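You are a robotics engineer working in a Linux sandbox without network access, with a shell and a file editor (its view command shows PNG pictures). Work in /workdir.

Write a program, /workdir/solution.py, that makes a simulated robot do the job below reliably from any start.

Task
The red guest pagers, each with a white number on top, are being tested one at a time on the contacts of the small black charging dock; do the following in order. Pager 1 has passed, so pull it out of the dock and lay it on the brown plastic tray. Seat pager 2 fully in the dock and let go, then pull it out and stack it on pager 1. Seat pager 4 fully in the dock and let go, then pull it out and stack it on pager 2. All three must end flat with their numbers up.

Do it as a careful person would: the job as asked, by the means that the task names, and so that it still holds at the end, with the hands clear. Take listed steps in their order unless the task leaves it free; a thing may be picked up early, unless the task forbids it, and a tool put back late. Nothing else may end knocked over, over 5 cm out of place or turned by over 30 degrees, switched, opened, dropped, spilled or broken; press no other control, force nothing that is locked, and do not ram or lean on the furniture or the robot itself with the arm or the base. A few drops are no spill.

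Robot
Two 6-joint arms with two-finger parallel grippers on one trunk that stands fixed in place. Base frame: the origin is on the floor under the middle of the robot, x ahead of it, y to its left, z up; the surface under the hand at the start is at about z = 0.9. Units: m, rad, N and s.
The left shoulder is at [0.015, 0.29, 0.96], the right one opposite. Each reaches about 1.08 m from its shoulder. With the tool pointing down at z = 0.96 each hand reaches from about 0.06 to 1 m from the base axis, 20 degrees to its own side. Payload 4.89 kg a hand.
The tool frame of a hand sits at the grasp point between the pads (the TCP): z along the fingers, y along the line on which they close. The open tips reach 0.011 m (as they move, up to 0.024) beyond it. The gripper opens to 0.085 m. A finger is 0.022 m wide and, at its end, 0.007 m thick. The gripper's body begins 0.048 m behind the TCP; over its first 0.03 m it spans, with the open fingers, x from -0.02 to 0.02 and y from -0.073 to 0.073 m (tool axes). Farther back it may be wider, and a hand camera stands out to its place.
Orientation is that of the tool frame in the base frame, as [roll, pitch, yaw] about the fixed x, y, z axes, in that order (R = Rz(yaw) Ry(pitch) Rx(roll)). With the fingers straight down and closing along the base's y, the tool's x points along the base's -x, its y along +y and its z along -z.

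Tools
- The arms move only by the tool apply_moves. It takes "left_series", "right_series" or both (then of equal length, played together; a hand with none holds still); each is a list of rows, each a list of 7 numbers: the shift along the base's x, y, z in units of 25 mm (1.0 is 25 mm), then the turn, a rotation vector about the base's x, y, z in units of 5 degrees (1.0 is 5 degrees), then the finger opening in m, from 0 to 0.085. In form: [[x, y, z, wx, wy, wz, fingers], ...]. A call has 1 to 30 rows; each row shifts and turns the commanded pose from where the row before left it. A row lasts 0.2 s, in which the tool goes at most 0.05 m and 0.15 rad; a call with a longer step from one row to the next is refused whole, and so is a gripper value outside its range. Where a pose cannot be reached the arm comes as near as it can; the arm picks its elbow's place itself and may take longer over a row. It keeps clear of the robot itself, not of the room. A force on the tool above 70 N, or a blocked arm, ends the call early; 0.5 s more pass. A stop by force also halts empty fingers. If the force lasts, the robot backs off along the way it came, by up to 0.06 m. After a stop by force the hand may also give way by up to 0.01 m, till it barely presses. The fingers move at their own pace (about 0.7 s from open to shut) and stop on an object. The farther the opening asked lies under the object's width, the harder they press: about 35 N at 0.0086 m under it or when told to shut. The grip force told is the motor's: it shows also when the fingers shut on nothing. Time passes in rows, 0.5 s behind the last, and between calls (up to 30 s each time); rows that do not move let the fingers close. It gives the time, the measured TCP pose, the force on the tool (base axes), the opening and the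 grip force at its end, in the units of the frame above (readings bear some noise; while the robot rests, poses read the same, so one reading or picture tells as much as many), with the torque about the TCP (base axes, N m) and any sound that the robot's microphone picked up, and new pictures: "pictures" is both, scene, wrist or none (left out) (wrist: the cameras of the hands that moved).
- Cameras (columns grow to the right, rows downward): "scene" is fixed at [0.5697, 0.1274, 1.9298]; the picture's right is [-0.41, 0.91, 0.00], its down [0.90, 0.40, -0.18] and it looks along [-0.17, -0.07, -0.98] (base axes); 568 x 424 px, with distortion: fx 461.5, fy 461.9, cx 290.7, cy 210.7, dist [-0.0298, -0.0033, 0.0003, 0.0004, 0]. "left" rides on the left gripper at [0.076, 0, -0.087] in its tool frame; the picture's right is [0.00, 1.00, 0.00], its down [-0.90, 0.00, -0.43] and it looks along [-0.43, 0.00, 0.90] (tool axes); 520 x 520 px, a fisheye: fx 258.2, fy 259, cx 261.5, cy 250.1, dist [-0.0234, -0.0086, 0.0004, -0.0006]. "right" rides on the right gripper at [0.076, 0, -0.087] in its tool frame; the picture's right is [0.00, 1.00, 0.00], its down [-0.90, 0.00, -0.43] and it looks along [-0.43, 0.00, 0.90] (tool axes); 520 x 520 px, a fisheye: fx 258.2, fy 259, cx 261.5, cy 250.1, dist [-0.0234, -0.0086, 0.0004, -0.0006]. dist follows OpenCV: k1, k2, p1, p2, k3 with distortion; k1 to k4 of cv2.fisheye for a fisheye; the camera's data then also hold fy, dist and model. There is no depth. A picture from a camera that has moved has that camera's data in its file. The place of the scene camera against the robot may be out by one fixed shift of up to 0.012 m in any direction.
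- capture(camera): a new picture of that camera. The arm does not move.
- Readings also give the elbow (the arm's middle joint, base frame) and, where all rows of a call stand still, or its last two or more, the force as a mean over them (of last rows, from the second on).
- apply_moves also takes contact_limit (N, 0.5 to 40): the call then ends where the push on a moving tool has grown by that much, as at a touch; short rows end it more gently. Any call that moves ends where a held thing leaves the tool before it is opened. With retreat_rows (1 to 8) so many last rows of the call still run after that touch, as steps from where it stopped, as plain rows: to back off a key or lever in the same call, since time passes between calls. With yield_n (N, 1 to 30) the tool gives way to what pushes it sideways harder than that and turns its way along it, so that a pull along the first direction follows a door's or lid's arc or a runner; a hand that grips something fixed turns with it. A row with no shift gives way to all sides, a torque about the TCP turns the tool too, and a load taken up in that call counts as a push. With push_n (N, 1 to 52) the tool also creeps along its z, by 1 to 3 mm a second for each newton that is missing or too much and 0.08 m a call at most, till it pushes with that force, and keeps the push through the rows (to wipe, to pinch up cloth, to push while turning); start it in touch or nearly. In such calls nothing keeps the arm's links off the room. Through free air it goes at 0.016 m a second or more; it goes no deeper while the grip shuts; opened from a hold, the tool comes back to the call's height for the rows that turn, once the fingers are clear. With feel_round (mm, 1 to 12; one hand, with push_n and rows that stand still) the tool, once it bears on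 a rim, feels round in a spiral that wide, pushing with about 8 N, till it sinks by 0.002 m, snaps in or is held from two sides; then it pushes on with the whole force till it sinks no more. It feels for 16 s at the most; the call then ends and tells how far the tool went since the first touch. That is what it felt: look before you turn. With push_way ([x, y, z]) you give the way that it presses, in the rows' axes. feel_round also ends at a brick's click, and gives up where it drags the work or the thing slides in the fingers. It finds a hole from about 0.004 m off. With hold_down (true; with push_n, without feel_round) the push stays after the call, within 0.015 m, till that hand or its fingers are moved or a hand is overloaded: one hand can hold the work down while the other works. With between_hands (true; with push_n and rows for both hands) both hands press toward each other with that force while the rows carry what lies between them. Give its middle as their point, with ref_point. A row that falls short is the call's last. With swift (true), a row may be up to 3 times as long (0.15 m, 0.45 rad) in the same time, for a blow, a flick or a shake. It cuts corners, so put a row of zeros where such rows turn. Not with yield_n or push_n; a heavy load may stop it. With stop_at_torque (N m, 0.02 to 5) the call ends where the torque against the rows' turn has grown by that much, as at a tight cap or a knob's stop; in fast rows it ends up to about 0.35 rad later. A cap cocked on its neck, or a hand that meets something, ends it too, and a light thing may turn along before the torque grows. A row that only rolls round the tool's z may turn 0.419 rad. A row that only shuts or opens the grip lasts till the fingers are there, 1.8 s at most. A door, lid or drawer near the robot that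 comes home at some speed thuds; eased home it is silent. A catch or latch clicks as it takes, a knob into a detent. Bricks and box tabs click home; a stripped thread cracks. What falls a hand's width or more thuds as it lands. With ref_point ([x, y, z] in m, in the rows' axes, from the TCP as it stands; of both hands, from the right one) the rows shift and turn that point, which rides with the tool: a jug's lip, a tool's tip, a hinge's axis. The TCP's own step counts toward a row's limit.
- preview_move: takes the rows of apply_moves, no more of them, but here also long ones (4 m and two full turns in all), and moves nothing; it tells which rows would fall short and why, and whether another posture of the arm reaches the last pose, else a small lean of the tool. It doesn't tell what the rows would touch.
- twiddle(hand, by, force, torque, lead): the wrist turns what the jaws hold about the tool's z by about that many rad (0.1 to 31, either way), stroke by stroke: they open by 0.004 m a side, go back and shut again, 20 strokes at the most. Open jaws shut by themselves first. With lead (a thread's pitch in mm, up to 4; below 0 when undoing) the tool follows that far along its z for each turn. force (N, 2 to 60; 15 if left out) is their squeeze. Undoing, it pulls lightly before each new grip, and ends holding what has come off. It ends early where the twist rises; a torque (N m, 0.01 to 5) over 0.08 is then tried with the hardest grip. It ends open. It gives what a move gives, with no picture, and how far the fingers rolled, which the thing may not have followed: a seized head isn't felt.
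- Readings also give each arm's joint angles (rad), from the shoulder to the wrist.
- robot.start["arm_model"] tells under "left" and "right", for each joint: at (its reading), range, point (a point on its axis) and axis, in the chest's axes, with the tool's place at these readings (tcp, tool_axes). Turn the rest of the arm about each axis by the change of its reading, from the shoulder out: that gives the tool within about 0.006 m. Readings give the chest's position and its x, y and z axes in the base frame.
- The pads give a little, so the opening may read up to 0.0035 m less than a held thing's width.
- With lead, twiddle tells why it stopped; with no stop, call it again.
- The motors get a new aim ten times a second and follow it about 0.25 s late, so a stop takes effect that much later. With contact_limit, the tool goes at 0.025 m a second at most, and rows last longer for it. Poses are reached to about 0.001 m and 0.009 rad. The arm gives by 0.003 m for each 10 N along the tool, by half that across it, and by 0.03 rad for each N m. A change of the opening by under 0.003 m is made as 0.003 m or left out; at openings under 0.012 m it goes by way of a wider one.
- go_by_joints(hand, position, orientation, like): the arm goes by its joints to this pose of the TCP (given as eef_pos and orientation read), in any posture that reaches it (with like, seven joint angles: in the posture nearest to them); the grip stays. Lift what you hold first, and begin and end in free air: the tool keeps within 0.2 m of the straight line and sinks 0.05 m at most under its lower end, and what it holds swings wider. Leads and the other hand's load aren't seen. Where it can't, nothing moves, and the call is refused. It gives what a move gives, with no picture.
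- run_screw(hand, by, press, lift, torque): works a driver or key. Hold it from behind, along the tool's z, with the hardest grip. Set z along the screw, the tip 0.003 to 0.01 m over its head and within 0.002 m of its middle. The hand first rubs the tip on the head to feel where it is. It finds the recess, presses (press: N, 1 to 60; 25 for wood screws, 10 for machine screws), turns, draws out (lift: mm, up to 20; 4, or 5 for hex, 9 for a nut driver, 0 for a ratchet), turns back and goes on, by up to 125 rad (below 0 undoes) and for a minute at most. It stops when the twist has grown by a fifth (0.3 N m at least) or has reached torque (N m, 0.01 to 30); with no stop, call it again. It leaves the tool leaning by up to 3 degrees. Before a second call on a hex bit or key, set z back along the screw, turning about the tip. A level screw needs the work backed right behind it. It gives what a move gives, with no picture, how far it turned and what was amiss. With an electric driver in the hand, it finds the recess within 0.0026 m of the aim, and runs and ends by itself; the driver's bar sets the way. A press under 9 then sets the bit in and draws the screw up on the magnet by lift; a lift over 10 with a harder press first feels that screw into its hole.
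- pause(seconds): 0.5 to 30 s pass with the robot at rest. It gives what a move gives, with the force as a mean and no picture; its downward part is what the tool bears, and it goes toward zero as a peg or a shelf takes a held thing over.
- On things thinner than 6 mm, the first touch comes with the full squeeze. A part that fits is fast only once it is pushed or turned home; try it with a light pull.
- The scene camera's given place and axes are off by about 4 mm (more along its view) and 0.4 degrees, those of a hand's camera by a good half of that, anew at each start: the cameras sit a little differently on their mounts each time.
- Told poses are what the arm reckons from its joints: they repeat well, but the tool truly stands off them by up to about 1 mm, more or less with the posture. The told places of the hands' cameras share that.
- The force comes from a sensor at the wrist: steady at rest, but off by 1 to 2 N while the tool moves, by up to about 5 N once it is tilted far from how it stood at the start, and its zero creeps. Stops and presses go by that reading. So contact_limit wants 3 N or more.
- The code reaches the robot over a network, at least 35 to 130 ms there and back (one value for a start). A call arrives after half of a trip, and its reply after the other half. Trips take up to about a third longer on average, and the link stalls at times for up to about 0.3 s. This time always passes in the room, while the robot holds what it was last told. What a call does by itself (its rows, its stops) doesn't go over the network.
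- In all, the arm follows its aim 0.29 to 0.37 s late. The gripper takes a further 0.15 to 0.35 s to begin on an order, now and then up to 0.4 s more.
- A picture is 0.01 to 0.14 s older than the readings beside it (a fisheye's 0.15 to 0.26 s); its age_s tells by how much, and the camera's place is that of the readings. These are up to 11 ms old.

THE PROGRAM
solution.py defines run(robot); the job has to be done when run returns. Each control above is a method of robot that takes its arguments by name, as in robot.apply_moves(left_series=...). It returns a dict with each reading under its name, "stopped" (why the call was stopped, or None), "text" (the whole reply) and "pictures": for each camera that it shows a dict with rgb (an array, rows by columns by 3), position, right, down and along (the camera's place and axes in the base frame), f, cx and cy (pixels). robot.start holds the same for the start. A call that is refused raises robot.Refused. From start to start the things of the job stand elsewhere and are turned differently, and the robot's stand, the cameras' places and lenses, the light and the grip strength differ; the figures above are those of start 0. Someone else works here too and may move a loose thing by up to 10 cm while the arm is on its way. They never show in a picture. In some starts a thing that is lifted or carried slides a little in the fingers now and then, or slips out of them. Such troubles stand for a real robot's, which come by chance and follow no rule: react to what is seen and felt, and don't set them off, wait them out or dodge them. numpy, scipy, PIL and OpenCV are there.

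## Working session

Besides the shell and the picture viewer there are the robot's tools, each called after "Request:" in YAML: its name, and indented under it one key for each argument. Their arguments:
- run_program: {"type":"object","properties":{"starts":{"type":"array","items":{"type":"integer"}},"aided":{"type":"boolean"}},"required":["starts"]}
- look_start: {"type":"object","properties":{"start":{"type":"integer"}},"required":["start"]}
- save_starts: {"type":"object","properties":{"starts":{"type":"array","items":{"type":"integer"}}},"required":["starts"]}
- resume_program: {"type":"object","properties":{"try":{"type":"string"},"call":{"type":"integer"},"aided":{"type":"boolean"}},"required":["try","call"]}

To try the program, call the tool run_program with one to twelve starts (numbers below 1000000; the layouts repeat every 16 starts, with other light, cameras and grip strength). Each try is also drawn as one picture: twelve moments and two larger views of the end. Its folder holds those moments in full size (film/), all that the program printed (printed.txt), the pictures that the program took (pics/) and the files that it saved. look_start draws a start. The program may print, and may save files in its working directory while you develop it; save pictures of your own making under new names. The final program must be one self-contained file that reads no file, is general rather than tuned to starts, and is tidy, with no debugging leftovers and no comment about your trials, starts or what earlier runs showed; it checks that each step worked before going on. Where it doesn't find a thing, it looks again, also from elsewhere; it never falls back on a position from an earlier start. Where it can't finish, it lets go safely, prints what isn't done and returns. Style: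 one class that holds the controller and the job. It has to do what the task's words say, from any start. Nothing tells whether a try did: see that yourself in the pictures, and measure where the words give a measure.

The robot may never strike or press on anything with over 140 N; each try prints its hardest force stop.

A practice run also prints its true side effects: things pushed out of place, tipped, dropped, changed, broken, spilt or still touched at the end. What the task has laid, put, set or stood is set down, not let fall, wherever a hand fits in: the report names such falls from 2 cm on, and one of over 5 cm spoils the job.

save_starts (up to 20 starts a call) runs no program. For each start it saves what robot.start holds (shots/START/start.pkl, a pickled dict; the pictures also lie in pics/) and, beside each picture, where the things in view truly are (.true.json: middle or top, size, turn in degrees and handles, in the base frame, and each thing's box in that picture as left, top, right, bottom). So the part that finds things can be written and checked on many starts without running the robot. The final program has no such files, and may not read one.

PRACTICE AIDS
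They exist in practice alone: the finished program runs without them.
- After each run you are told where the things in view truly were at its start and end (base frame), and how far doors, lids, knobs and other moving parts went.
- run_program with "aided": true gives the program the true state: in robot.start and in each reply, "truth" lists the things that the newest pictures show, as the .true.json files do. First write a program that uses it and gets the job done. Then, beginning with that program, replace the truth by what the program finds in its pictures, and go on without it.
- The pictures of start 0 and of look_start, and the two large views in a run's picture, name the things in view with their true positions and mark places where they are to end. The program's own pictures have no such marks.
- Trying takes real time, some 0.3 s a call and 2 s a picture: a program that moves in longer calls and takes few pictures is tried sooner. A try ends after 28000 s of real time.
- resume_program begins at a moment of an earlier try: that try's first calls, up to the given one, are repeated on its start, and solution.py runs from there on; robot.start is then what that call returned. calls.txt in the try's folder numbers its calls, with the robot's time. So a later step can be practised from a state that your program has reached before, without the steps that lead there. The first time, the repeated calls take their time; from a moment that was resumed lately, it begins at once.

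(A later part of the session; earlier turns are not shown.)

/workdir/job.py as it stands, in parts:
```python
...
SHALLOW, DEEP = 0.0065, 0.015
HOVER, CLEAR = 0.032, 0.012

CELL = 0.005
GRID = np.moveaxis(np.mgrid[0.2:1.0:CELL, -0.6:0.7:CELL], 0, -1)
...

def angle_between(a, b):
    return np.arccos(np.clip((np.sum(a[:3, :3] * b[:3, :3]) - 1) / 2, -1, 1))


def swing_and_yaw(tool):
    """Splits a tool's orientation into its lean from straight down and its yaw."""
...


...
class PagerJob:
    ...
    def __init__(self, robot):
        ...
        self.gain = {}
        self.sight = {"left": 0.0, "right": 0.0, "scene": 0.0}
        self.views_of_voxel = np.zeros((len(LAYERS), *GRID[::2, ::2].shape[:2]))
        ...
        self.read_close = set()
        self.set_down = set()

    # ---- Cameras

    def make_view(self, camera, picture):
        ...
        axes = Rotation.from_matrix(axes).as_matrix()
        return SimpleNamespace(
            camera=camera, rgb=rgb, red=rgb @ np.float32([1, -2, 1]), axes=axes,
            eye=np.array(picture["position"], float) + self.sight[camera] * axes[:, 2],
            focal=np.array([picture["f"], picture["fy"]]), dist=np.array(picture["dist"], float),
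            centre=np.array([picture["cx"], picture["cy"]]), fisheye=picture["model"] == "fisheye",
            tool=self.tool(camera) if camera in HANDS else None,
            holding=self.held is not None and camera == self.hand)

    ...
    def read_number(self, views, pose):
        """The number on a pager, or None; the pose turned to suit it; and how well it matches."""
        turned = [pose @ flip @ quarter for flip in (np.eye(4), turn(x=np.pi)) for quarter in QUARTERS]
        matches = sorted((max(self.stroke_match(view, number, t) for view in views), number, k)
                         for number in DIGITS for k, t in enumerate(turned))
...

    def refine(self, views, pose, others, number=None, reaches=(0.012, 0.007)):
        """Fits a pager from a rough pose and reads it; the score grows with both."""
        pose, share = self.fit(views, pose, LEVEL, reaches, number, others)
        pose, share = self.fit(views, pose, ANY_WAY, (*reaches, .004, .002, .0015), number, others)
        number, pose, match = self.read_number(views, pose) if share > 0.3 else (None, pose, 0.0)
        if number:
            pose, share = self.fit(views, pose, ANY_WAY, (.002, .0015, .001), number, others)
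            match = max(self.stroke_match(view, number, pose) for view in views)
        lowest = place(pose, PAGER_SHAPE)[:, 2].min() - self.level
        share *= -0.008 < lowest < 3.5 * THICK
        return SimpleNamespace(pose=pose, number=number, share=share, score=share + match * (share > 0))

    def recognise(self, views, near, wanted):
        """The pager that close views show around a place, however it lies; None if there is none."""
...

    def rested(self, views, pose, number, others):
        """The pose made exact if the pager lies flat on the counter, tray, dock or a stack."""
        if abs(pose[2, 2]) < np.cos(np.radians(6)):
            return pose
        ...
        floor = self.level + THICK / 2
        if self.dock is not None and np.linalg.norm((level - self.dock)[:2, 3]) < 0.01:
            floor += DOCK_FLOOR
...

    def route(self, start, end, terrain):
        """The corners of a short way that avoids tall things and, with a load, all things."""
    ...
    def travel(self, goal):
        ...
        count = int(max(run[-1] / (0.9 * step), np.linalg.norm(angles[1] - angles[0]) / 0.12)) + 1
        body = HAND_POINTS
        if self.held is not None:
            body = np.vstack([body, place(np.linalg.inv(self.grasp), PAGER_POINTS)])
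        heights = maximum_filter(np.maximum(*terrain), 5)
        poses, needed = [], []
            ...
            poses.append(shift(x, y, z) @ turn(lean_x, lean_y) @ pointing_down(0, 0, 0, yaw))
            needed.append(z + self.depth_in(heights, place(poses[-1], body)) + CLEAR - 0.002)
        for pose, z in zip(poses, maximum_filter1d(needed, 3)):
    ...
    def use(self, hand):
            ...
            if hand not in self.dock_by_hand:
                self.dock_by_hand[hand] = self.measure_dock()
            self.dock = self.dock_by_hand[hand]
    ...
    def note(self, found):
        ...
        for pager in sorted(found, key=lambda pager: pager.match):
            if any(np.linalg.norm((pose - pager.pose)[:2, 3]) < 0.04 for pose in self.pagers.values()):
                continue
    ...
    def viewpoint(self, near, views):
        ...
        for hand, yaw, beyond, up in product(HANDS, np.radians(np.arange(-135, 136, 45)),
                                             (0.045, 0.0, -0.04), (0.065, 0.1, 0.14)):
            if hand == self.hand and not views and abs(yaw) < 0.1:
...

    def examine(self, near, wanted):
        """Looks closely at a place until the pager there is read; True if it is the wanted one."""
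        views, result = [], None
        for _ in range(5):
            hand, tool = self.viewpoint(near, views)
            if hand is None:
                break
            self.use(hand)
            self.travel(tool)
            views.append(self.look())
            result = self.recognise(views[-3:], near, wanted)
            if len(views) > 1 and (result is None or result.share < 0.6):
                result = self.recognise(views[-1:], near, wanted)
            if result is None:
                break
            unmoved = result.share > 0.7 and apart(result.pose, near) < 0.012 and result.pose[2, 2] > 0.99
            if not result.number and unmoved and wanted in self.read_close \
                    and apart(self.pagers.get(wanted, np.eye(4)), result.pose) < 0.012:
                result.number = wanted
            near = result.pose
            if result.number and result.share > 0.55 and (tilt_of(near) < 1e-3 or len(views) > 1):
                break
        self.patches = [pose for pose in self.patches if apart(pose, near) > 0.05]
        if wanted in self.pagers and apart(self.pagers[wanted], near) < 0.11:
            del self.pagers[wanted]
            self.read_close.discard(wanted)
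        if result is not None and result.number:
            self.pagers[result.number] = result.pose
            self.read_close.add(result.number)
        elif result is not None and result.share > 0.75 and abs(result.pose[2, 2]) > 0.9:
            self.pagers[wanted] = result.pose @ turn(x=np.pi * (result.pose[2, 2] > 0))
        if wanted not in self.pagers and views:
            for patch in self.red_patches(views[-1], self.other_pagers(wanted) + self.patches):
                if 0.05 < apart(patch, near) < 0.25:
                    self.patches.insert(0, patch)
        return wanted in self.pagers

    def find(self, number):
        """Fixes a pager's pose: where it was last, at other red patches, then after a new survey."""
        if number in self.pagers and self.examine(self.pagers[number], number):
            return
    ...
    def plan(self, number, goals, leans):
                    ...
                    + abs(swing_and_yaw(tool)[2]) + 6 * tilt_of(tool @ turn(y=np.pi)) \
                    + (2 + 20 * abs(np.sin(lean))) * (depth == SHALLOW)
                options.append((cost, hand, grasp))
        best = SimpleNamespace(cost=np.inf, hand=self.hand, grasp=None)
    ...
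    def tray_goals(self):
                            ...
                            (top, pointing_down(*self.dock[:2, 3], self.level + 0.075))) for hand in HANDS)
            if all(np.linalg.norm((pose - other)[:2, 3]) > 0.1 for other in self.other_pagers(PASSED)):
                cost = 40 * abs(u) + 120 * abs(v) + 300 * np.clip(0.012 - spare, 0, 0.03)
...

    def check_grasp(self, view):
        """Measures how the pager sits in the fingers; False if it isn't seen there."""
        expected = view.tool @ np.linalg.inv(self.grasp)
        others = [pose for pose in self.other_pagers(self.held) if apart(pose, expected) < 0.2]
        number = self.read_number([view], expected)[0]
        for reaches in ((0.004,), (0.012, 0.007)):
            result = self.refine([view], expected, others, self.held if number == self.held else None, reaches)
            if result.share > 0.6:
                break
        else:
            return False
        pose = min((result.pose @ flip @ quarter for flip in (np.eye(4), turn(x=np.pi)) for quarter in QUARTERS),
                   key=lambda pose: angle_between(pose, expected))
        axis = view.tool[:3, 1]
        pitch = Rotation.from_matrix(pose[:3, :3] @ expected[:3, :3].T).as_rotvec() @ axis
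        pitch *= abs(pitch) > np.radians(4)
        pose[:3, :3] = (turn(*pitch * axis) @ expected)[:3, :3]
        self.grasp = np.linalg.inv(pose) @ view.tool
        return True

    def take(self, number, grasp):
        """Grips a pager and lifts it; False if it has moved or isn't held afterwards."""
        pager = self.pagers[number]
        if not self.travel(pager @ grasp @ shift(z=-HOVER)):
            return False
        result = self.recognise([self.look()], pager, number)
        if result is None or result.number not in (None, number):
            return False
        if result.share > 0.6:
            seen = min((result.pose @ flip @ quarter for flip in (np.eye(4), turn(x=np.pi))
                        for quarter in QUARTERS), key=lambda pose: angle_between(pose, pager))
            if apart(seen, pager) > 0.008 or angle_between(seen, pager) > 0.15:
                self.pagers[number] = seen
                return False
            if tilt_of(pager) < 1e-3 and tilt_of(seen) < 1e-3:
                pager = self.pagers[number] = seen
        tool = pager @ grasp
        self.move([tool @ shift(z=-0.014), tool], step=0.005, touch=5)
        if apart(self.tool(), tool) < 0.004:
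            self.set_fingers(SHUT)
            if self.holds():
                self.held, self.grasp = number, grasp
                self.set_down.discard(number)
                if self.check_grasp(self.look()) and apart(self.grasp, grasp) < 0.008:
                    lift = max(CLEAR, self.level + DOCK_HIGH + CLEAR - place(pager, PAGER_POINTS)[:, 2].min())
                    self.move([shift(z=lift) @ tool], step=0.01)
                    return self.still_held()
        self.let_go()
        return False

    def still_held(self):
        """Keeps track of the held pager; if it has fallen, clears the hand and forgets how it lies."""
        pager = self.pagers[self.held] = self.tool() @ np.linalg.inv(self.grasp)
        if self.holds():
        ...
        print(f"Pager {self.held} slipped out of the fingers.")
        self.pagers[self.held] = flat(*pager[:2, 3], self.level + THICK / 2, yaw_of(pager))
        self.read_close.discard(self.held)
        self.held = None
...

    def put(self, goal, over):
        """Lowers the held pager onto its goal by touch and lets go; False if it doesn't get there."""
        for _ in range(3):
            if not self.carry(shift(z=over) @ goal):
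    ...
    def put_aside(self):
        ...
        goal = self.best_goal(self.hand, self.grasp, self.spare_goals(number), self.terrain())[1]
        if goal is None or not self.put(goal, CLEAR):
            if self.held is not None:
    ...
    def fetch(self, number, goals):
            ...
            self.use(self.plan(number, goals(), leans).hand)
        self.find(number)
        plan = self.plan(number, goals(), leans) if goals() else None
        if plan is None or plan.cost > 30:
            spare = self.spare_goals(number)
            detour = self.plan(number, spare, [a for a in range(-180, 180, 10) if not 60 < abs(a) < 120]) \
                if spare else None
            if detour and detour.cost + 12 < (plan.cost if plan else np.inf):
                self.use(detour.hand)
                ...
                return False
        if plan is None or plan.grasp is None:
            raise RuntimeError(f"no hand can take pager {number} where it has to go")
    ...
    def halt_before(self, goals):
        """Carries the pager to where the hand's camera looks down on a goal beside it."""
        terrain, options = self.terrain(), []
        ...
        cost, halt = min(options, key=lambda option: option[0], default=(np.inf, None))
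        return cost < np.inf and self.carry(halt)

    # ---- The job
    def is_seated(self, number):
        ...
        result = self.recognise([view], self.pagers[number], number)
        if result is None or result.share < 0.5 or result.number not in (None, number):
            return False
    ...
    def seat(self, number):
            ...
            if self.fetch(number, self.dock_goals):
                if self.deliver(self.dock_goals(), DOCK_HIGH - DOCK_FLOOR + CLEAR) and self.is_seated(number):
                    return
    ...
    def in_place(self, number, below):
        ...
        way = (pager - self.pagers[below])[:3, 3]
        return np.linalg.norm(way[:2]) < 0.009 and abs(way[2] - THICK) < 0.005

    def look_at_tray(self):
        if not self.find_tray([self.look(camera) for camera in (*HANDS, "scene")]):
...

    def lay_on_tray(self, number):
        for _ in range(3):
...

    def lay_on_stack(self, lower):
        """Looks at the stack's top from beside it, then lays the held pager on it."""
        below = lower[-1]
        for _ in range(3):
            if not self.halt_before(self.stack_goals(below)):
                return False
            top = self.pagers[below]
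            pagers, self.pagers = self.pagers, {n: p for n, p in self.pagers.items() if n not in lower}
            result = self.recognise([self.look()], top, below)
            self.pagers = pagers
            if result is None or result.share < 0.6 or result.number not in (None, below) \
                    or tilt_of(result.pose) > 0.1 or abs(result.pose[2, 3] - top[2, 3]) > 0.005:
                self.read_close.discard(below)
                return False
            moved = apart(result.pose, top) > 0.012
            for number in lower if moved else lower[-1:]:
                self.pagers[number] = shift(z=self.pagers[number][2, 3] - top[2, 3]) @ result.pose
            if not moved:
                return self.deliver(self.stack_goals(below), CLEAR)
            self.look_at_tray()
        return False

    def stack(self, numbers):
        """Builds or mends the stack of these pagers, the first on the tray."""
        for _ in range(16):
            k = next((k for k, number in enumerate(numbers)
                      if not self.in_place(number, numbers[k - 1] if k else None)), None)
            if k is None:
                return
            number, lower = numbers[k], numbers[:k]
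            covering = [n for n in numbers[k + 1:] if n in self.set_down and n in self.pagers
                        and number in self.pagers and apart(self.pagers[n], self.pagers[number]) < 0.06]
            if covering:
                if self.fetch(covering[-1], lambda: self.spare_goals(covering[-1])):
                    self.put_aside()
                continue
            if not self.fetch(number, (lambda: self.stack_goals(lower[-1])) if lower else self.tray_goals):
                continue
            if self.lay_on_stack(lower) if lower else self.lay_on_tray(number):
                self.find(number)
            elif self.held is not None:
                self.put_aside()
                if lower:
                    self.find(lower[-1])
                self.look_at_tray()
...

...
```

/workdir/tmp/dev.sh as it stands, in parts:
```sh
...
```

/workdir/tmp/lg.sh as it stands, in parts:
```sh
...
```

View /workdir/tmp/m.png

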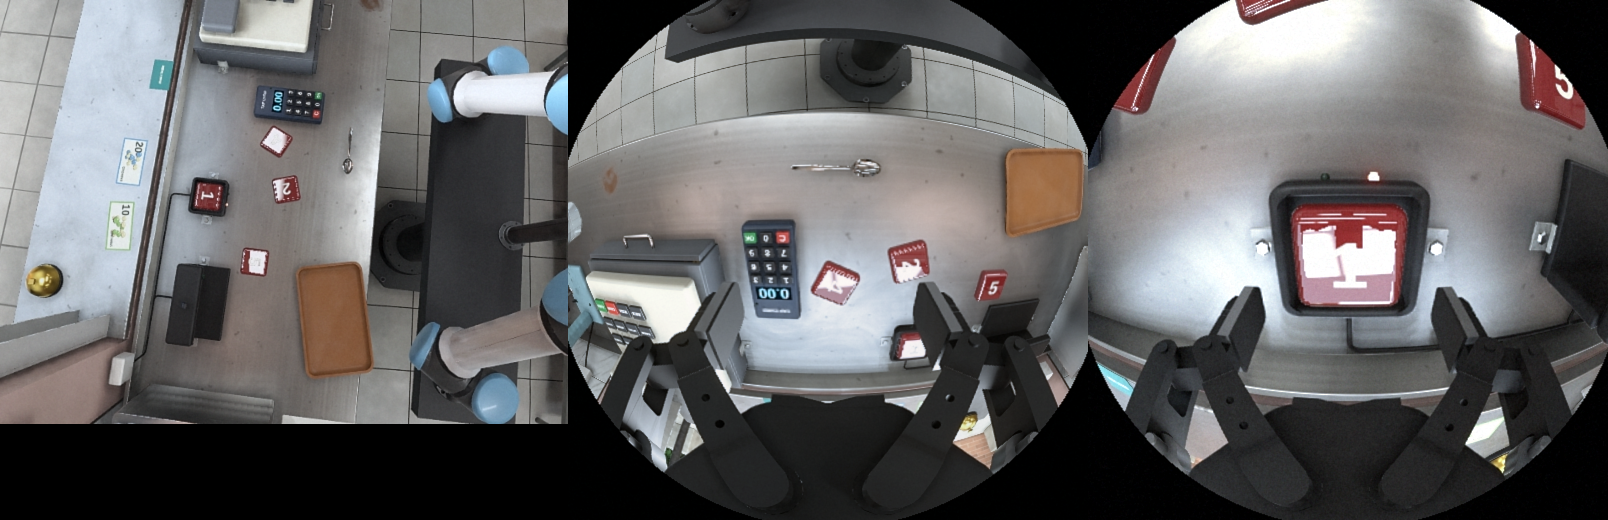

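```bash
cd /workdir && cp job.py tmp/job_v2.py && cat > tmp/ed.py <<'EOF'
class Ed:
    def __init__(s,f): s.f=f; s.s=open(f).read()
    def rep(s,a,b,n=1):
        assert s.s.count(a)==n,(s.s.count(a),a)
        s.s=s.s.replace(a,b)
    def fn(s,name,text):
        a=s.s.index(f"    def {name}(")
        import re
        m=re.compile(r"\n\n(    (def |@|# ----)|\ndef )").search(s.s,a)
        s.s=s.s[:a]+text.strip('\n')+s.s[m.start():]
    def save(s): open(s.f,'w').write(s.s)
EOF
python - <<'EOF'
import sys; sys.path.insert(0,'tmp')
from ed import Ed
e=Ed('job.py')
e.rep('''def angle_between(a, b):''','''def beside(a, b):
    return np.linalg.norm(a[:2, 3] - b[:2, 3])


def angle_between(a, b):''')
e.rep('''def swing_and_yaw(tool):''','''def same_shape(pose):
    """The eight poses in which a pager fills the same space."""
    return [pose @ flip @ quarter for flip in (np.eye(4), turn(x=np.pi)) for quarter in QUARTERS]


def turned_like(pose, model):
    return min(same_shape(pose), key=lambda turned: angle_between(turned, model))


def swing_and_yaw(tool):''')
e.rep('''        turned = [pose @ flip @ quarter for flip in (np.eye(4), turn(x=np.pi)) for quarter in QUARTERS]
''','''        turned = same_shape(pose)
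''')
e.rep('''self.sight = {"left": 0.0, "right": 0.0, "scene": 0.0}''','''self.mount_error = {hand: np.zeros(3) for hand in HANDS}''')
e.rep('''        return SimpleNamespace(
            camera=camera, rgb=rgb, red=rgb @ np.float32([1, -2, 1]), axes=axes,
            eye=np.array(picture["position"], float) + self.sight[camera] * axes[:, 2],
''','''        eye, tool = np.array(picture["position"], float), None
        if camera in HANDS:
            tool = self.tool(camera)
            eye += tool[:3, :3] @ self.mount_error[camera]
        return SimpleNamespace(
            camera=camera, rgb=rgb, red=rgb @ np.float32([1, -2, 1]), axes=axes, eye=eye, tool=tool,
''')
e.rep('''            tool=self.tool(camera) if camera in HANDS else None,
''','')
e.rep("        self.set_down = set()\n","        self.set_down = set()\n        self.missed = []\n")
e.fn('refine','''
    def refine(self, views, pose, others, number=None, reaches=(0.012, 0.007)):
        """Fits a pager from a rough pose and reads it; the score grows with both."""
        pose, share = self.fit(views, pose, LEVEL, reaches, number, others)
        pose, share = self.fit(views, pose, ANY_WAY, (*reaches, .004, .002, .0015), number, others)
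        number, pose, match = self.read_number(views, pose) if share > 0.2 else (None, pose, 0.0)
        if number:
            pose, share = self.fit(views, pose, ANY_WAY, (.002, .0015, .001), number, others)
            match = max(self.stroke_match(view, number, pose) for view in views)
        lowest = place(pose, PAGER_SHAPE)[:, 2].min() - self.level
        possible = -0.008 < lowest < 4 * THICK and share > 0.2
        return SimpleNamespace(pose=pose, number=number, score=(share + match) * possible)
''')
e.fn('recognise','''
    def seeds(self, views, near, wanted):
        """Rough poses to fit a pager from, the likeliest first, with its number and the reaches."""
        number, pose, _ = self.read_number(views, near)
        if number:
            yield pose, number, (0.004,)
        yield near, None, (0.006, 0.004)
        patches = [p for p in self.red_patches(views[-1], self.other_pagers(wanted)) if beside(p, near) < 0.08]
        for patch in patches:
            yield patch, None, (0.012, 0.007)
        for view in views[::-1]:
            for pose in self.stroke_seeds(view, wanted, near):
                yield self.fit([view], pose, ON_PLANE, (.003, .002), wanted)[0], wanted, (.008, .006)
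        for patch, yaw in product(patches, np.radians(np.arange(0, 180, 30))):
            centre = shift(*patch[:2, 3], self.level + WIDE / 2)
            yield centre @ turn(z=yaw) @ turn(x=np.pi / 2), None, (0.02, 0.014, 0.007)

    def recognise(self, views, near, wanted):
        """The wanted or an unread pager around a place, however it lies, or None; notes other ones."""
        best = SimpleNamespace(score=0.5, pose=None)
        for pose, number, reaches in self.seeds(views, near, wanted):
            others = self.other_pagers(wanted)
            result = self.refine(views, pose, others, number, reaches)
            if result.number not in (None, wanted):
                if result.score > READ and result.number != self.held:
                    self.pagers[result.number] = self.rested(views, result, self.other_pagers(result.number))
                    self.read_close.add(result.number)
            elif result.score > best.score and beside(result.pose, near) < 0.1 \\
                    and (result.number or all(apart(result.pose, other) > 0.018 for other in others)):
                best = result
                if best.score > (1.5 if best.number else 0.92):
                    break
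        if best.pose is None:
            return None
        best.pose = self.rested(views, best, self.other_pagers(wanted))
        return best
''')
e.rep('''    def rested(self, views, pose, number, others):
        """The pose made exact if the pager lies flat on the counter, tray, dock or a stack."""
''','''    def rested(self, views, result, others):
        """A fitted pose made exact if the pager lies flat on the counter, tray, dock or a stack."""
        pose, number = result.pose, result.number
''')
e.rep("np.linalg.norm((level - self.dock)[:2, 3]) < 0.01","beside(level, self.dock) < 0.01")
e.rep("HOVER, CLEAR = 0.032, 0.012\n","HOVER, CLEAR = 0.032, 0.012\nFITTED, READ = 0.6, 1.15\n")
e.rep("if any(np.linalg.norm((pose - pager.pose)[:2, 3]) < 0.04 for pose in self.pagers.values()):","if any(beside(pose, pager.pose) < 0.04 for pose in self.pagers.values()):")
e.rep("if all(np.linalg.norm((pose - other)[:2, 3]) > 0.1 for other in self.other_pagers(PASSED)):","if all(beside(pose, other) > 0.1 for other in self.other_pagers(PASSED)):")
# travel
e.rep('''        body = HAND_POINTS
        if self.held is not None:
            body = np.vstack([body, place(np.linalg.inv(self.grasp), PAGER_POINTS)])
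''','''        body, lowest, room = HAND_POINTS, goal[2, 3], CLEAR
        if self.held is not None:
            body = np.vstack([body, place(np.linalg.inv(self.grasp), PAGER_POINTS)])
            lowest, room = self.level, self.room_to_slide()
''')
e.rep("needed.append(z + self.depth_in(heights, place(poses[-1], body)) + CLEAR - 0.002)","needed.append(max(lowest, z + self.depth_in(heights, place(poses[-1], body)) + room - 0.002))")
e.rep('''    def route(self''','''    def room_to_slide(self):
        """The room to leave under a held pager, which may slide down as far as the fingers overlap it."""
        return 0.01 + np.clip(THICK / 2 + TIP_SHUT - abs(self.grasp[2, 3]), SHALLOW, DEEP)

    def route(self''')
e.fn('measure_dock','''
    def sight_dock(self, yaw):
        """A close view of the dock with the hand at this yaw, and the dock's pose in it; or None."""
        for back, up in ((0.0, 0.085), (0.02, 0.1), (0.05, 0.09), (0.08, 0.1), (0.12, 0.1)):
            tool = pointing_down(self.dock[0, 3] - back, self.dock[1, 3], self.level + up, yaw)
            if self.reach(self.hand, tool)[0] < 0.006:
                continue
            self.travel(tool)
            view, pose = self.look(), self.dock
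            if not self.dock_by_hand:
                pose, _ = self.fit([view], shift(z=SEATED) @ pose, LEVEL, (0.02, 0.012, 0.007, 0.004))
                pose = shift(z=-SEATED) @ pose
            pose, share = self.fit([view], pose, LEVEL, (.006, .004, .002, .0015, .001), dock=True)
            if share > 0.7 and apart(pose, self.dock) < 0.05:
                return view, pose
        return None

    def measure_dock(self):
        """The dock's pose. Seeing it with the hand turned two ways also sets the hand's camera right."""
        sightings = [s for s in (self.sight_dock(np.pi / 2), self.sight_dock(0.0)) if s]
        if not sightings:
            if not self.dock_by_hand:
                raise RuntimeError("the dock can't be made out from close by")
            return self.dock
        view, pose = sightings[-1]
        if not self.dock_by_hand:
            self.lamp_works = self.lamp_lit(view, pose)
            self.feel_level(pose)
        rows = [np.c_[np.eye(3, 2), -view.tool[:3, :3]] for view, _ in sightings]
        rows.append(0.1 * np.c_[np.zeros((2, 2)), view.axes[:, :2].T @ view.tool[:3, :3]])
        z = self.level + DOCK_HIGH / 2
        seen = [pose[:3, 3] - [0, 0, z] for _, pose in sightings] + [np.zeros(2)]
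        x, y, *error = np.linalg.lstsq(np.vstack(rows), np.concatenate(seen), rcond=None)[0]
        self.mount_error[self.hand] = np.array(error)
        return flat(x, y, z, yaw_of(pose))
''')
e.rep("(0.045, 0.0, -0.04), (0.065, 0.1, 0.14)):","(0.045, 0.0, -0.04), (0.09, 0.13)):")
e.fn('examine','''
    def examine(self, near, wanted):
        """Looks closely at a place until the pager there is read; True if it is the wanted one."""
        expected = self.pagers.get(wanted) if wanted in self.read_close else None
        views, best = [], None
        for _ in range(5):
            hand, tool = self.viewpoint(near, views)
            if hand is None:
                break
            self.use(hand)
            self.travel(tool)
            views.append(self.look())
            result = self.recognise(views[-3:], near, wanted)
            if len(views) > 1 and (result is None or result.score < READ):
                result = self.recognise(views[-1:], near, wanted) or result
            if result is None:
                patches = self.red_patches(views[-1], self.other_pagers(wanted))
                if all(beside(patch, near) > 0.06 for patch in patches):
                    break
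                continue
            if expected is not None and not result.number and result.score > 0.7 \\
                    and apart(result.pose, expected) < 0.008 and tilt_of(expected) < 0.1 < result.pose[2, 2]:
                result.number, result.pose, result.score = wanted, turned_like(result.pose, expected), READ
            if best is None or result.score > best.score - 0.25:
                best, near = result, result.pose
            if best.score >= READ and (tilt_of(near) < 1e-3 or len(views) > 1):
                break
        self.patches = [pose for pose in self.patches if beside(pose, near) > 0.05]
        if best is not None and (best.number or best.score > 0.75 and abs(best.pose[2, 2]) > 0.9):
            face_down = not best.number and best.pose[2, 2] > 0
            self.pagers[wanted] = best.pose @ turn(x=np.pi * face_down)
            self.read_close.add(wanted)
        elif wanted in self.pagers and not self.lying_on(wanted):
            del self.pagers[wanted]
            self.read_close.discard(wanted)
        if wanted not in self.pagers and views:
            for patch in self.red_patches(views[-1], self.other_pagers(wanted) + self.patches):
                if 0.05 < beside(patch, near) < 0.25:
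                    self.patches.insert(0, patch)
        return wanted in self.pagers

    def lying_on(self, number):
        """The pagers that lie on this one or lean on it."""
        pager = self.pagers[number]
        return [other for other, pose in self.pagers.items() if number in self.read_close
                and beside(pose, pager) < WIDE and pose[2, 3] > pager[2, 3] + 0.006 and other != self.held]
''')
e.rep('''                    + (2 + 20 * abs(np.sin(lean))) * (depth == SHALLOW)
''','''                    + (2 + 20 * abs(np.sin(lean))) * (depth == SHALLOW) \\
                    + sum(6 for miss in self.missed if apart(tool, miss) < 0.015 and angle_between(tool, miss) < 0.4)
''')
e.fn('check_grasp','''
    def check_grasp(self, view):
        """Measures how the pager sits in the fingers; False if it isn't seen there."""
        expected = view.tool @ np.linalg.inv(self.grasp)
        others = [pose for pose in self.other_pagers(self.held) if apart(pose, expected) < 0.2]
        axis, results = view.tool[:3, 1], []
        for slide, pitch in ((0, 0), (0.008, 0), (0.008, 0.25), (0.008, -0.25), (0.014, 0.35), (0.014, -0.35)):
            seed = shift(*expected[:3, 3] - [0, 0, slide]) @ turn(*pitch * axis) @ shift(*-expected[:3, 3]) @ expected
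            number, turned, _ = self.read_number([view], seed)
            results.append(self.refine([view], turned, others, number, (0.004,) if number else (0.008, 0.006)))
            if results[-1].score > (1.6 if results[-1].number else 0.9):
                break
        best = max(results, key=lambda result: result.score)
        if best.score < FITTED or best.number not in (None, self.held) or apart(best.pose, expected) > 0.03:
            return False
        pose = turned_like(best.pose, expected)
        pitch = Rotation.from_matrix(pose[:3, :3] @ expected[:3, :3].T).as_rotvec() @ axis
        pitch *= abs(pitch) > np.radians(4)
        pose[:3, :3] = (turn(*pitch * axis) @ expected)[:3, :3]
        self.grasp = np.linalg.inv(pose) @ view.tool
        return True
''')
e.fn('take','''
    def take(self, number, grasp):
        """Grips a pager and lifts it; False if it has moved or isn't held afterwards."""
        pager = self.pagers[number]
        self.missed.append(pager @ grasp)
        if not self.travel(pager @ grasp @ shift(z=-HOVER)):
            return False
        result = self.recognise([self.look()], pager, number)
        if result is None:
            return False
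        if result.score > (READ if result.number else 0.75):
            seen = turned_like(result.pose, pager)
            if apart(seen, pager) > 0.008 or angle_between(seen, pager) > 0.15:
                self.pagers[number] = seen
                return False
            if tilt_of(pager) < 1e-3 and tilt_of(seen) < 1e-3:
                pager = self.pagers[number] = seen
        tool = pager @ grasp
        self.move([tool @ shift(z=-0.014), tool], step=0.005, touch=5)
        if apart(self.tool(), tool) < 0.004:
            self.set_fingers(SHUT)
            if self.holds():
                self.held, self.grasp = number, grasp
                self.set_down.discard(number)
                if self.check_grasp(self.look()) and apart(self.grasp, grasp) < 0.008:
                    self.missed = []
                    foot = place(pager, PAGER_POINTS)[:, 2].min()
                    lift = max(self.room_to_slide(), self.level + DOCK_HIGH + CLEAR - foot)
                    self.move([shift(z=lift) @ tool], step=0.01)
                    return self.still_held()
        self.let_go()
        return False
''')
e.rep('''        self.pagers[self.held] = flat(*pager[:2, 3], self.level + THICK / 2, yaw_of(pager))
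''','''        under = self.terrain()[0][self.cells(place(pager, PAGER_POINTS))].max()
        self.pagers[self.held] = flat(*pager[:2, 3], under + THICK / 2, yaw_of(pager))
''')
e.rep('''    def put(self, goal, over):
        """Lowers the held pager onto its goal by touch and lets go; False if it doesn't get there."""
''','''    def put(self, goal, rim=0.0):
        """Lowers the held pager onto its goal by touch and lets go; False if it doesn't get there."""
        over = rim + self.room_to_slide()
''')
e.rep("not self.put(goal, CLEAR):","not self.put(goal):")
e.rep('''        self.find(number)
        plan = self.plan(number, goals(), leans) if goals() else None
        if plan is None or plan.cost > 30:
''','''        self.find(number)
        if not goals():
            return False
        plan = self.plan(number, goals(), leans)
        if plan.cost > 30:
''')
e.rep("detour.cost + 12 < (plan.cost if plan else np.inf):","detour.cost + 12 < plan.cost:")
e.rep("if plan is None or plan.grasp is None:","if plan.grasp is None:")
e.fn('deliver','''
    def deliver(self, goals, rim=0.0):
        pager = self.pagers[self.held]
        goals = [(cost + 3 * angle_between(goal, pager), goal) for cost, goal in goals]
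        goal = self.best_goal(self.hand, self.grasp, goals, self.terrain())[1]
        return goal is not None and self.put(goal, rim)
''')
e.rep('''        """Carries the pager to where the hand's camera looks down on a goal beside it."""''','''        """Carries the pager to beside a goal and checks the grasp; gives the view from there, or None."""''')
e.rep('''        return cost < np.inf and self.carry(halt)
''','''        if cost == np.inf or not self.carry(halt):
            return None
        view = self.look()
        self.check_grasp(view)
        return view
''')
e.rep("if result is None or result.share < 0.5 or result.number not in (None, number):","if result is None:")
e.rep("DOCK_HIGH - DOCK_FLOOR + CLEAR) and","DOCK_HIGH - DOCK_FLOOR) and")
e.rep("return np.linalg.norm(way[:2]) < 0.009 and abs(way[2] - THICK) < 0.005","return np.linalg.norm(way[:2]) < 0.009 and abs(way[2] - THICK) < 0.005")
e.fn('look_at_tray','''
    def look_at_tray(self, *views):
        return self.find_tray([*views, self.look("scene")] if views else [self.look(self.hand), self.look("scene")])
''')
e.fn('lay_on_tray','''
    def lay_on_tray(self):
        for _ in range(3):
            tray = self.tray
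            view = self.halt_before(self.tray_goals())
            if view is None or not self.look_at_tray(view):
                return False
            if apart(tray, self.tray) < 0.03:
                return self.deliver(self.tray_goals(), TRAY_HIGH - TRAY_FLOOR) and self.look_at_tray(self.look())
        return False
''')
e.fn('look_at_tray','''
    def look_at_tray(self, view):
        return self.find_tray([view, self.look("scene")])
''')
e.fn('lay_on_stack','''
    def lay_on_stack(self, lower):
        """Looks at the stack's top from beside it, then lays the held pager on it."""
        below = lower[-1]
        for _ in range(3):
            top = self.pagers[below]
            view = self.halt_before(self.stack_goals(below))
            result = view and self.recognise([view], top, below)
            if result is None or result.score < FITTED:
                return False
            self.pagers[below] = result.pose
            moved = apart(result.pose, top) > 0.012
            if moved:
                self.look_at_tray(view)
            if self.next_move(lower):
                return False
            if not moved:
                return self.deliver(self.stack_goals(below))
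        return False

    def next_move(self, numbers):
        """The next pager to move for this stack and the pagers to go under it (None: it goes aside)."""
        for k, number in enumerate(numbers):
            below = numbers[k - 1] if k else None
            if self.in_place(number, below):
                continue
            for later in (n for n in numbers[:k:-1] if n in self.pagers):
                pose = self.pagers[later]
                on_it = number in self.pagers and later in self.lying_on(number)
                if on_it or (beside(pose, self.pagers[below]) < 0.085 if k else self.on_tray(pose, -0.03)):
                    return later, None
            return number, numbers[:k]
        return None
''')
e.fn('stack','''
    def stack(self, numbers):
        """Builds or mends the stack of these pagers, the first on the tray."""
        for _ in range(24):
            move = self.next_move(numbers)
            if move is None:
                return
            number, lower = move

            def goals():
                if self.next_move(numbers) != move:
                    return []
                if lower is None:
                    return self.spare_goals(number)
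                return self.stack_goals(lower[-1]) if lower else self.tray_goals()

            if not self.fetch(number, goals):
                continue
            if lower is None:
                self.put_aside()
            elif self.lay_on_stack(lower) if lower else self.lay_on_tray():
                self.find(number)
            elif self.held is not None:
                self.put_aside()
                if lower:
                    self.find(lower[-1])
                self.look_at_tray(self.look())
        raise RuntimeError(f"pager {numbers[-1]} doesn't stay in its place on the tray")
''')
e.save()
d=Ed('tmp/debug.py')
d.rep("sight=dict(self.sight)","mount=dict(self.mount_error)")
d.rep("extra = 'sight %.4f lamp %s level %.4f' % (self.sight[self.hand], self.lamp_works, self.level)","extra = 'mount %s lamp %s level %.4f' % ((1000 * self.mount_error[self.hand]).round(1), self.lamp_works, self.level)")
d.rep("lamp_lit in_place'","lamp_lit'")
d.save()
o=Ed('tmp/off.py')
o.rep("j.sight=dict(d['sight']);","j.mount_error=dict(d['mount']) if 'mount' in d else {h:d['sight'][h]*np.array([-.43,0,.9]) for h in HANDS};")
o.save()
EOF
grep -n "\.share\|sight\b" job.py; python -c "import job"
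```

```text
439:            best = max(sightings, key=lambda s: s.share)
443:            found.append(SimpleNamespace(pose=best.pose, share=best.share, number=legible.number,
798:            found = [pager for pager in found if pager.share > 0.5]
```

```bash
cd /workdir; cat > tmp/t_rec.py <<'EOF'
from off import *
import sys
def tr(d,p):
    ps=[t for t in d['truth'] if t['name']=='guest pager' and 'centre' in t]
    return min(ps,key=lambda t:np.linalg.norm(t['centre']-p[:3,3]))
bad=0;n=0;T=0
for run in sys.argv[1:]:
    j,M,view=loadrun(run)
    for c,d in M.items():
        if not d['holding'] or not d['truth']: continue
        v=view(c); t0=time.time(); ok=j.check_grasp(v); T+=time.time()-t0; p=v.tool@np.linalg.inv(j.grasp); t=tr(d,p); e=1000*(p[:3,3]-t['centre']); n+=1
        if not ok or np.abs(e).max()>5 or abs(np.degrees(tilt_of(p))-t['tilt'])>2.5: print(run,c,ok,e.round(1),'tilt %.0f/%d'%(np.degrees(tilt_of(p)),t['tilt']),d['stack'][-2])
print(n,T/n)
EOF
python tmp/t_rec.py 010_start{0,2,4,5,6,7,8,15}
cat > tmp/t_drop.py <<'EOF'
from off import *
for i in (1,3,8):
    j,views,T=mk(i); j.dock,j.tray,P=truths(T)
    D=pickle.load(open(f'runs/007_start{i}/data.pkl','rb'))
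    for d in D:
        if d['cam']=='scene' or d['name'].count('_')!=2: continue
        case,num,k=d['name'].split('_'); v=dview(j,d)
        ps=[t for t in d['truth'] if t['name']=='guest pager' and 'centre' in t]
        tg=d.get('target'); t=tg if isinstance(tg,dict) else min(ps,key=lambda t:np.linalg.norm(np.array(t['centre'])-tg))
        best=None
        for want in (int(num),1,2,4,5):
            j.pagers={}; t0=time.time(); r=j.recognise([v],flat(t['centre'][0]+.02,t['centre'][1]-.015,.912),want)
            if r is not None and np.linalg.norm(r.pose[:3,3]-t['centre'])<.03: best=r; break
        e=None if best is None else 1000*(best.pose[:3,3]-t['centre'])
        if best is None or not best.number or np.abs(e).max()>5 or abs(np.degrees(tilt_of(best.pose))-t['tilt'])>3:
            print(i,d['name'],t['tilt'],'->',None if best is None else (best.number,round(best.score,2),e.round(1),round(np.degrees(tilt_of(best.pose)))),'%.1fs'%(time.time()-t0))
    print(i,len(D))
EOF
python tmp/t_drop.py | sed 's/np.float64//g'
```

```text
010_start0 25 True [ 3.  -1.6 -0.9] tilt 4/0 deliver
010_start4 22 True [-5.2 -0.7  0.7] tilt 0/0 lay_on_tray
010_start7 125 True [-1.1 -1.9  0.8] tilt 12/17 deliver
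122 0.015178137138241628
1 stack2_4_0 0 -> (None, (0.55), array([ 12.7,  -3.1, -23. ]), 11) 0.1s
1 stack2_4_3 0 -> (None, (0.82), array([ 0.9,  2.1, -0.2]), 17) 0.2s
1 stack2_4_4 0 -> (None, (0.94), array([-3.5,  1.8, -0.1]), 7) 0.0s
1 well_2_0 15 -> (None, (0.81), array([-2.2,  1.2,  1. ]), 15) 0.2s
1 well_2_3 15 -> (None, (0.97), array([1.5, 1.7, 1.8]), 21) 0.0s
1 well_2_4 15 -> (None, (0.53), array([-6.4, -0.5,  3.5]), 17) 0.2s
1 17
3 23
8 18
```

```bash
cd /workdir; cat > tmp/main_inject.py <<'EOF'
import os
def MAIN(job):
    rng = np.random.default_rng(int.from_bytes(os.urandom(4), 'little'))
    real = job.robot.__getattr__('apply_moves'); state = dict(left=5)
    def apply_moves(**kw):
        key = f'{job.hand}_series'
        if job.held is not None and key in kw and 'contact_limit' not in kw and state['left'] > 0:
            rows = kw[key]; start = job.tool()[:3, 3]
            path = start + 0.025 * np.cumsum(np.array(rows)[:, :3], 0)
            names = [f.name for f in traceback.extract_stack()]
            if np.linalg.norm(path[-1, :2] - start[:2]) > 0.05 and 'put_aside' not in names:
                spots = []
                for k, p in enumerate(path[:-1]):
                    d = np.linalg.norm(p[:2] - job.dock[:2, 3])
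                    if 0.008 < d < 0.075: spots.append((k, 'dock', 0.25))
                    q = np.abs(place(np.linalg.inv(job.tray), p)[:2]) - TRAY_OUTER / 2
                    if -0.035 < q.max() < 0.02: spots.append((k, 'trayrim', 0.15))
                    for n, pose in job.pagers.items():
                        if n != job.held and 0.02 < np.linalg.norm(p[:2] - pose[:2, 3]) < 0.07: spots.append((k, f'pager{n}', 0.6))
                if spots:
                    k, what, chance = spots[rng.integers(len(spots))]
                    if rng.random() < chance:
                        state['left'] -= 1
                        log('INJECT', what, 'row', k, path[k].round(3))
                        real(**{key: rows[:k + 1] + [[0] * 6 + [OPEN]] * 2})
                        r = dict(real(**{key: [[0, 0, 0.6, 0, 0, 0, OPEN]] * 2}))
                        r['stopped'] = 'injected'
                        return r
        return real(**kw)
    job.robot.apply_moves = apply_moves
    job.run()
EOF
python - <<'EOF'
import sys; sys.path.insert(0,'tmp')
from ed import Ed
e=Ed('tmp/sum.py')
e.rep("'takes',c('> take')","'inj',[l.split()[1] for l in L if 'INJECT' in l] or '','takes',c('> take')")
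e.save()
e=Ed('tmp/lg.sh'); e.rep("|STOP|","|STOP|INJECT|"); e.save()
EOF
tmp/dev.sh tmp/main_inject.py
```

```text
built
```

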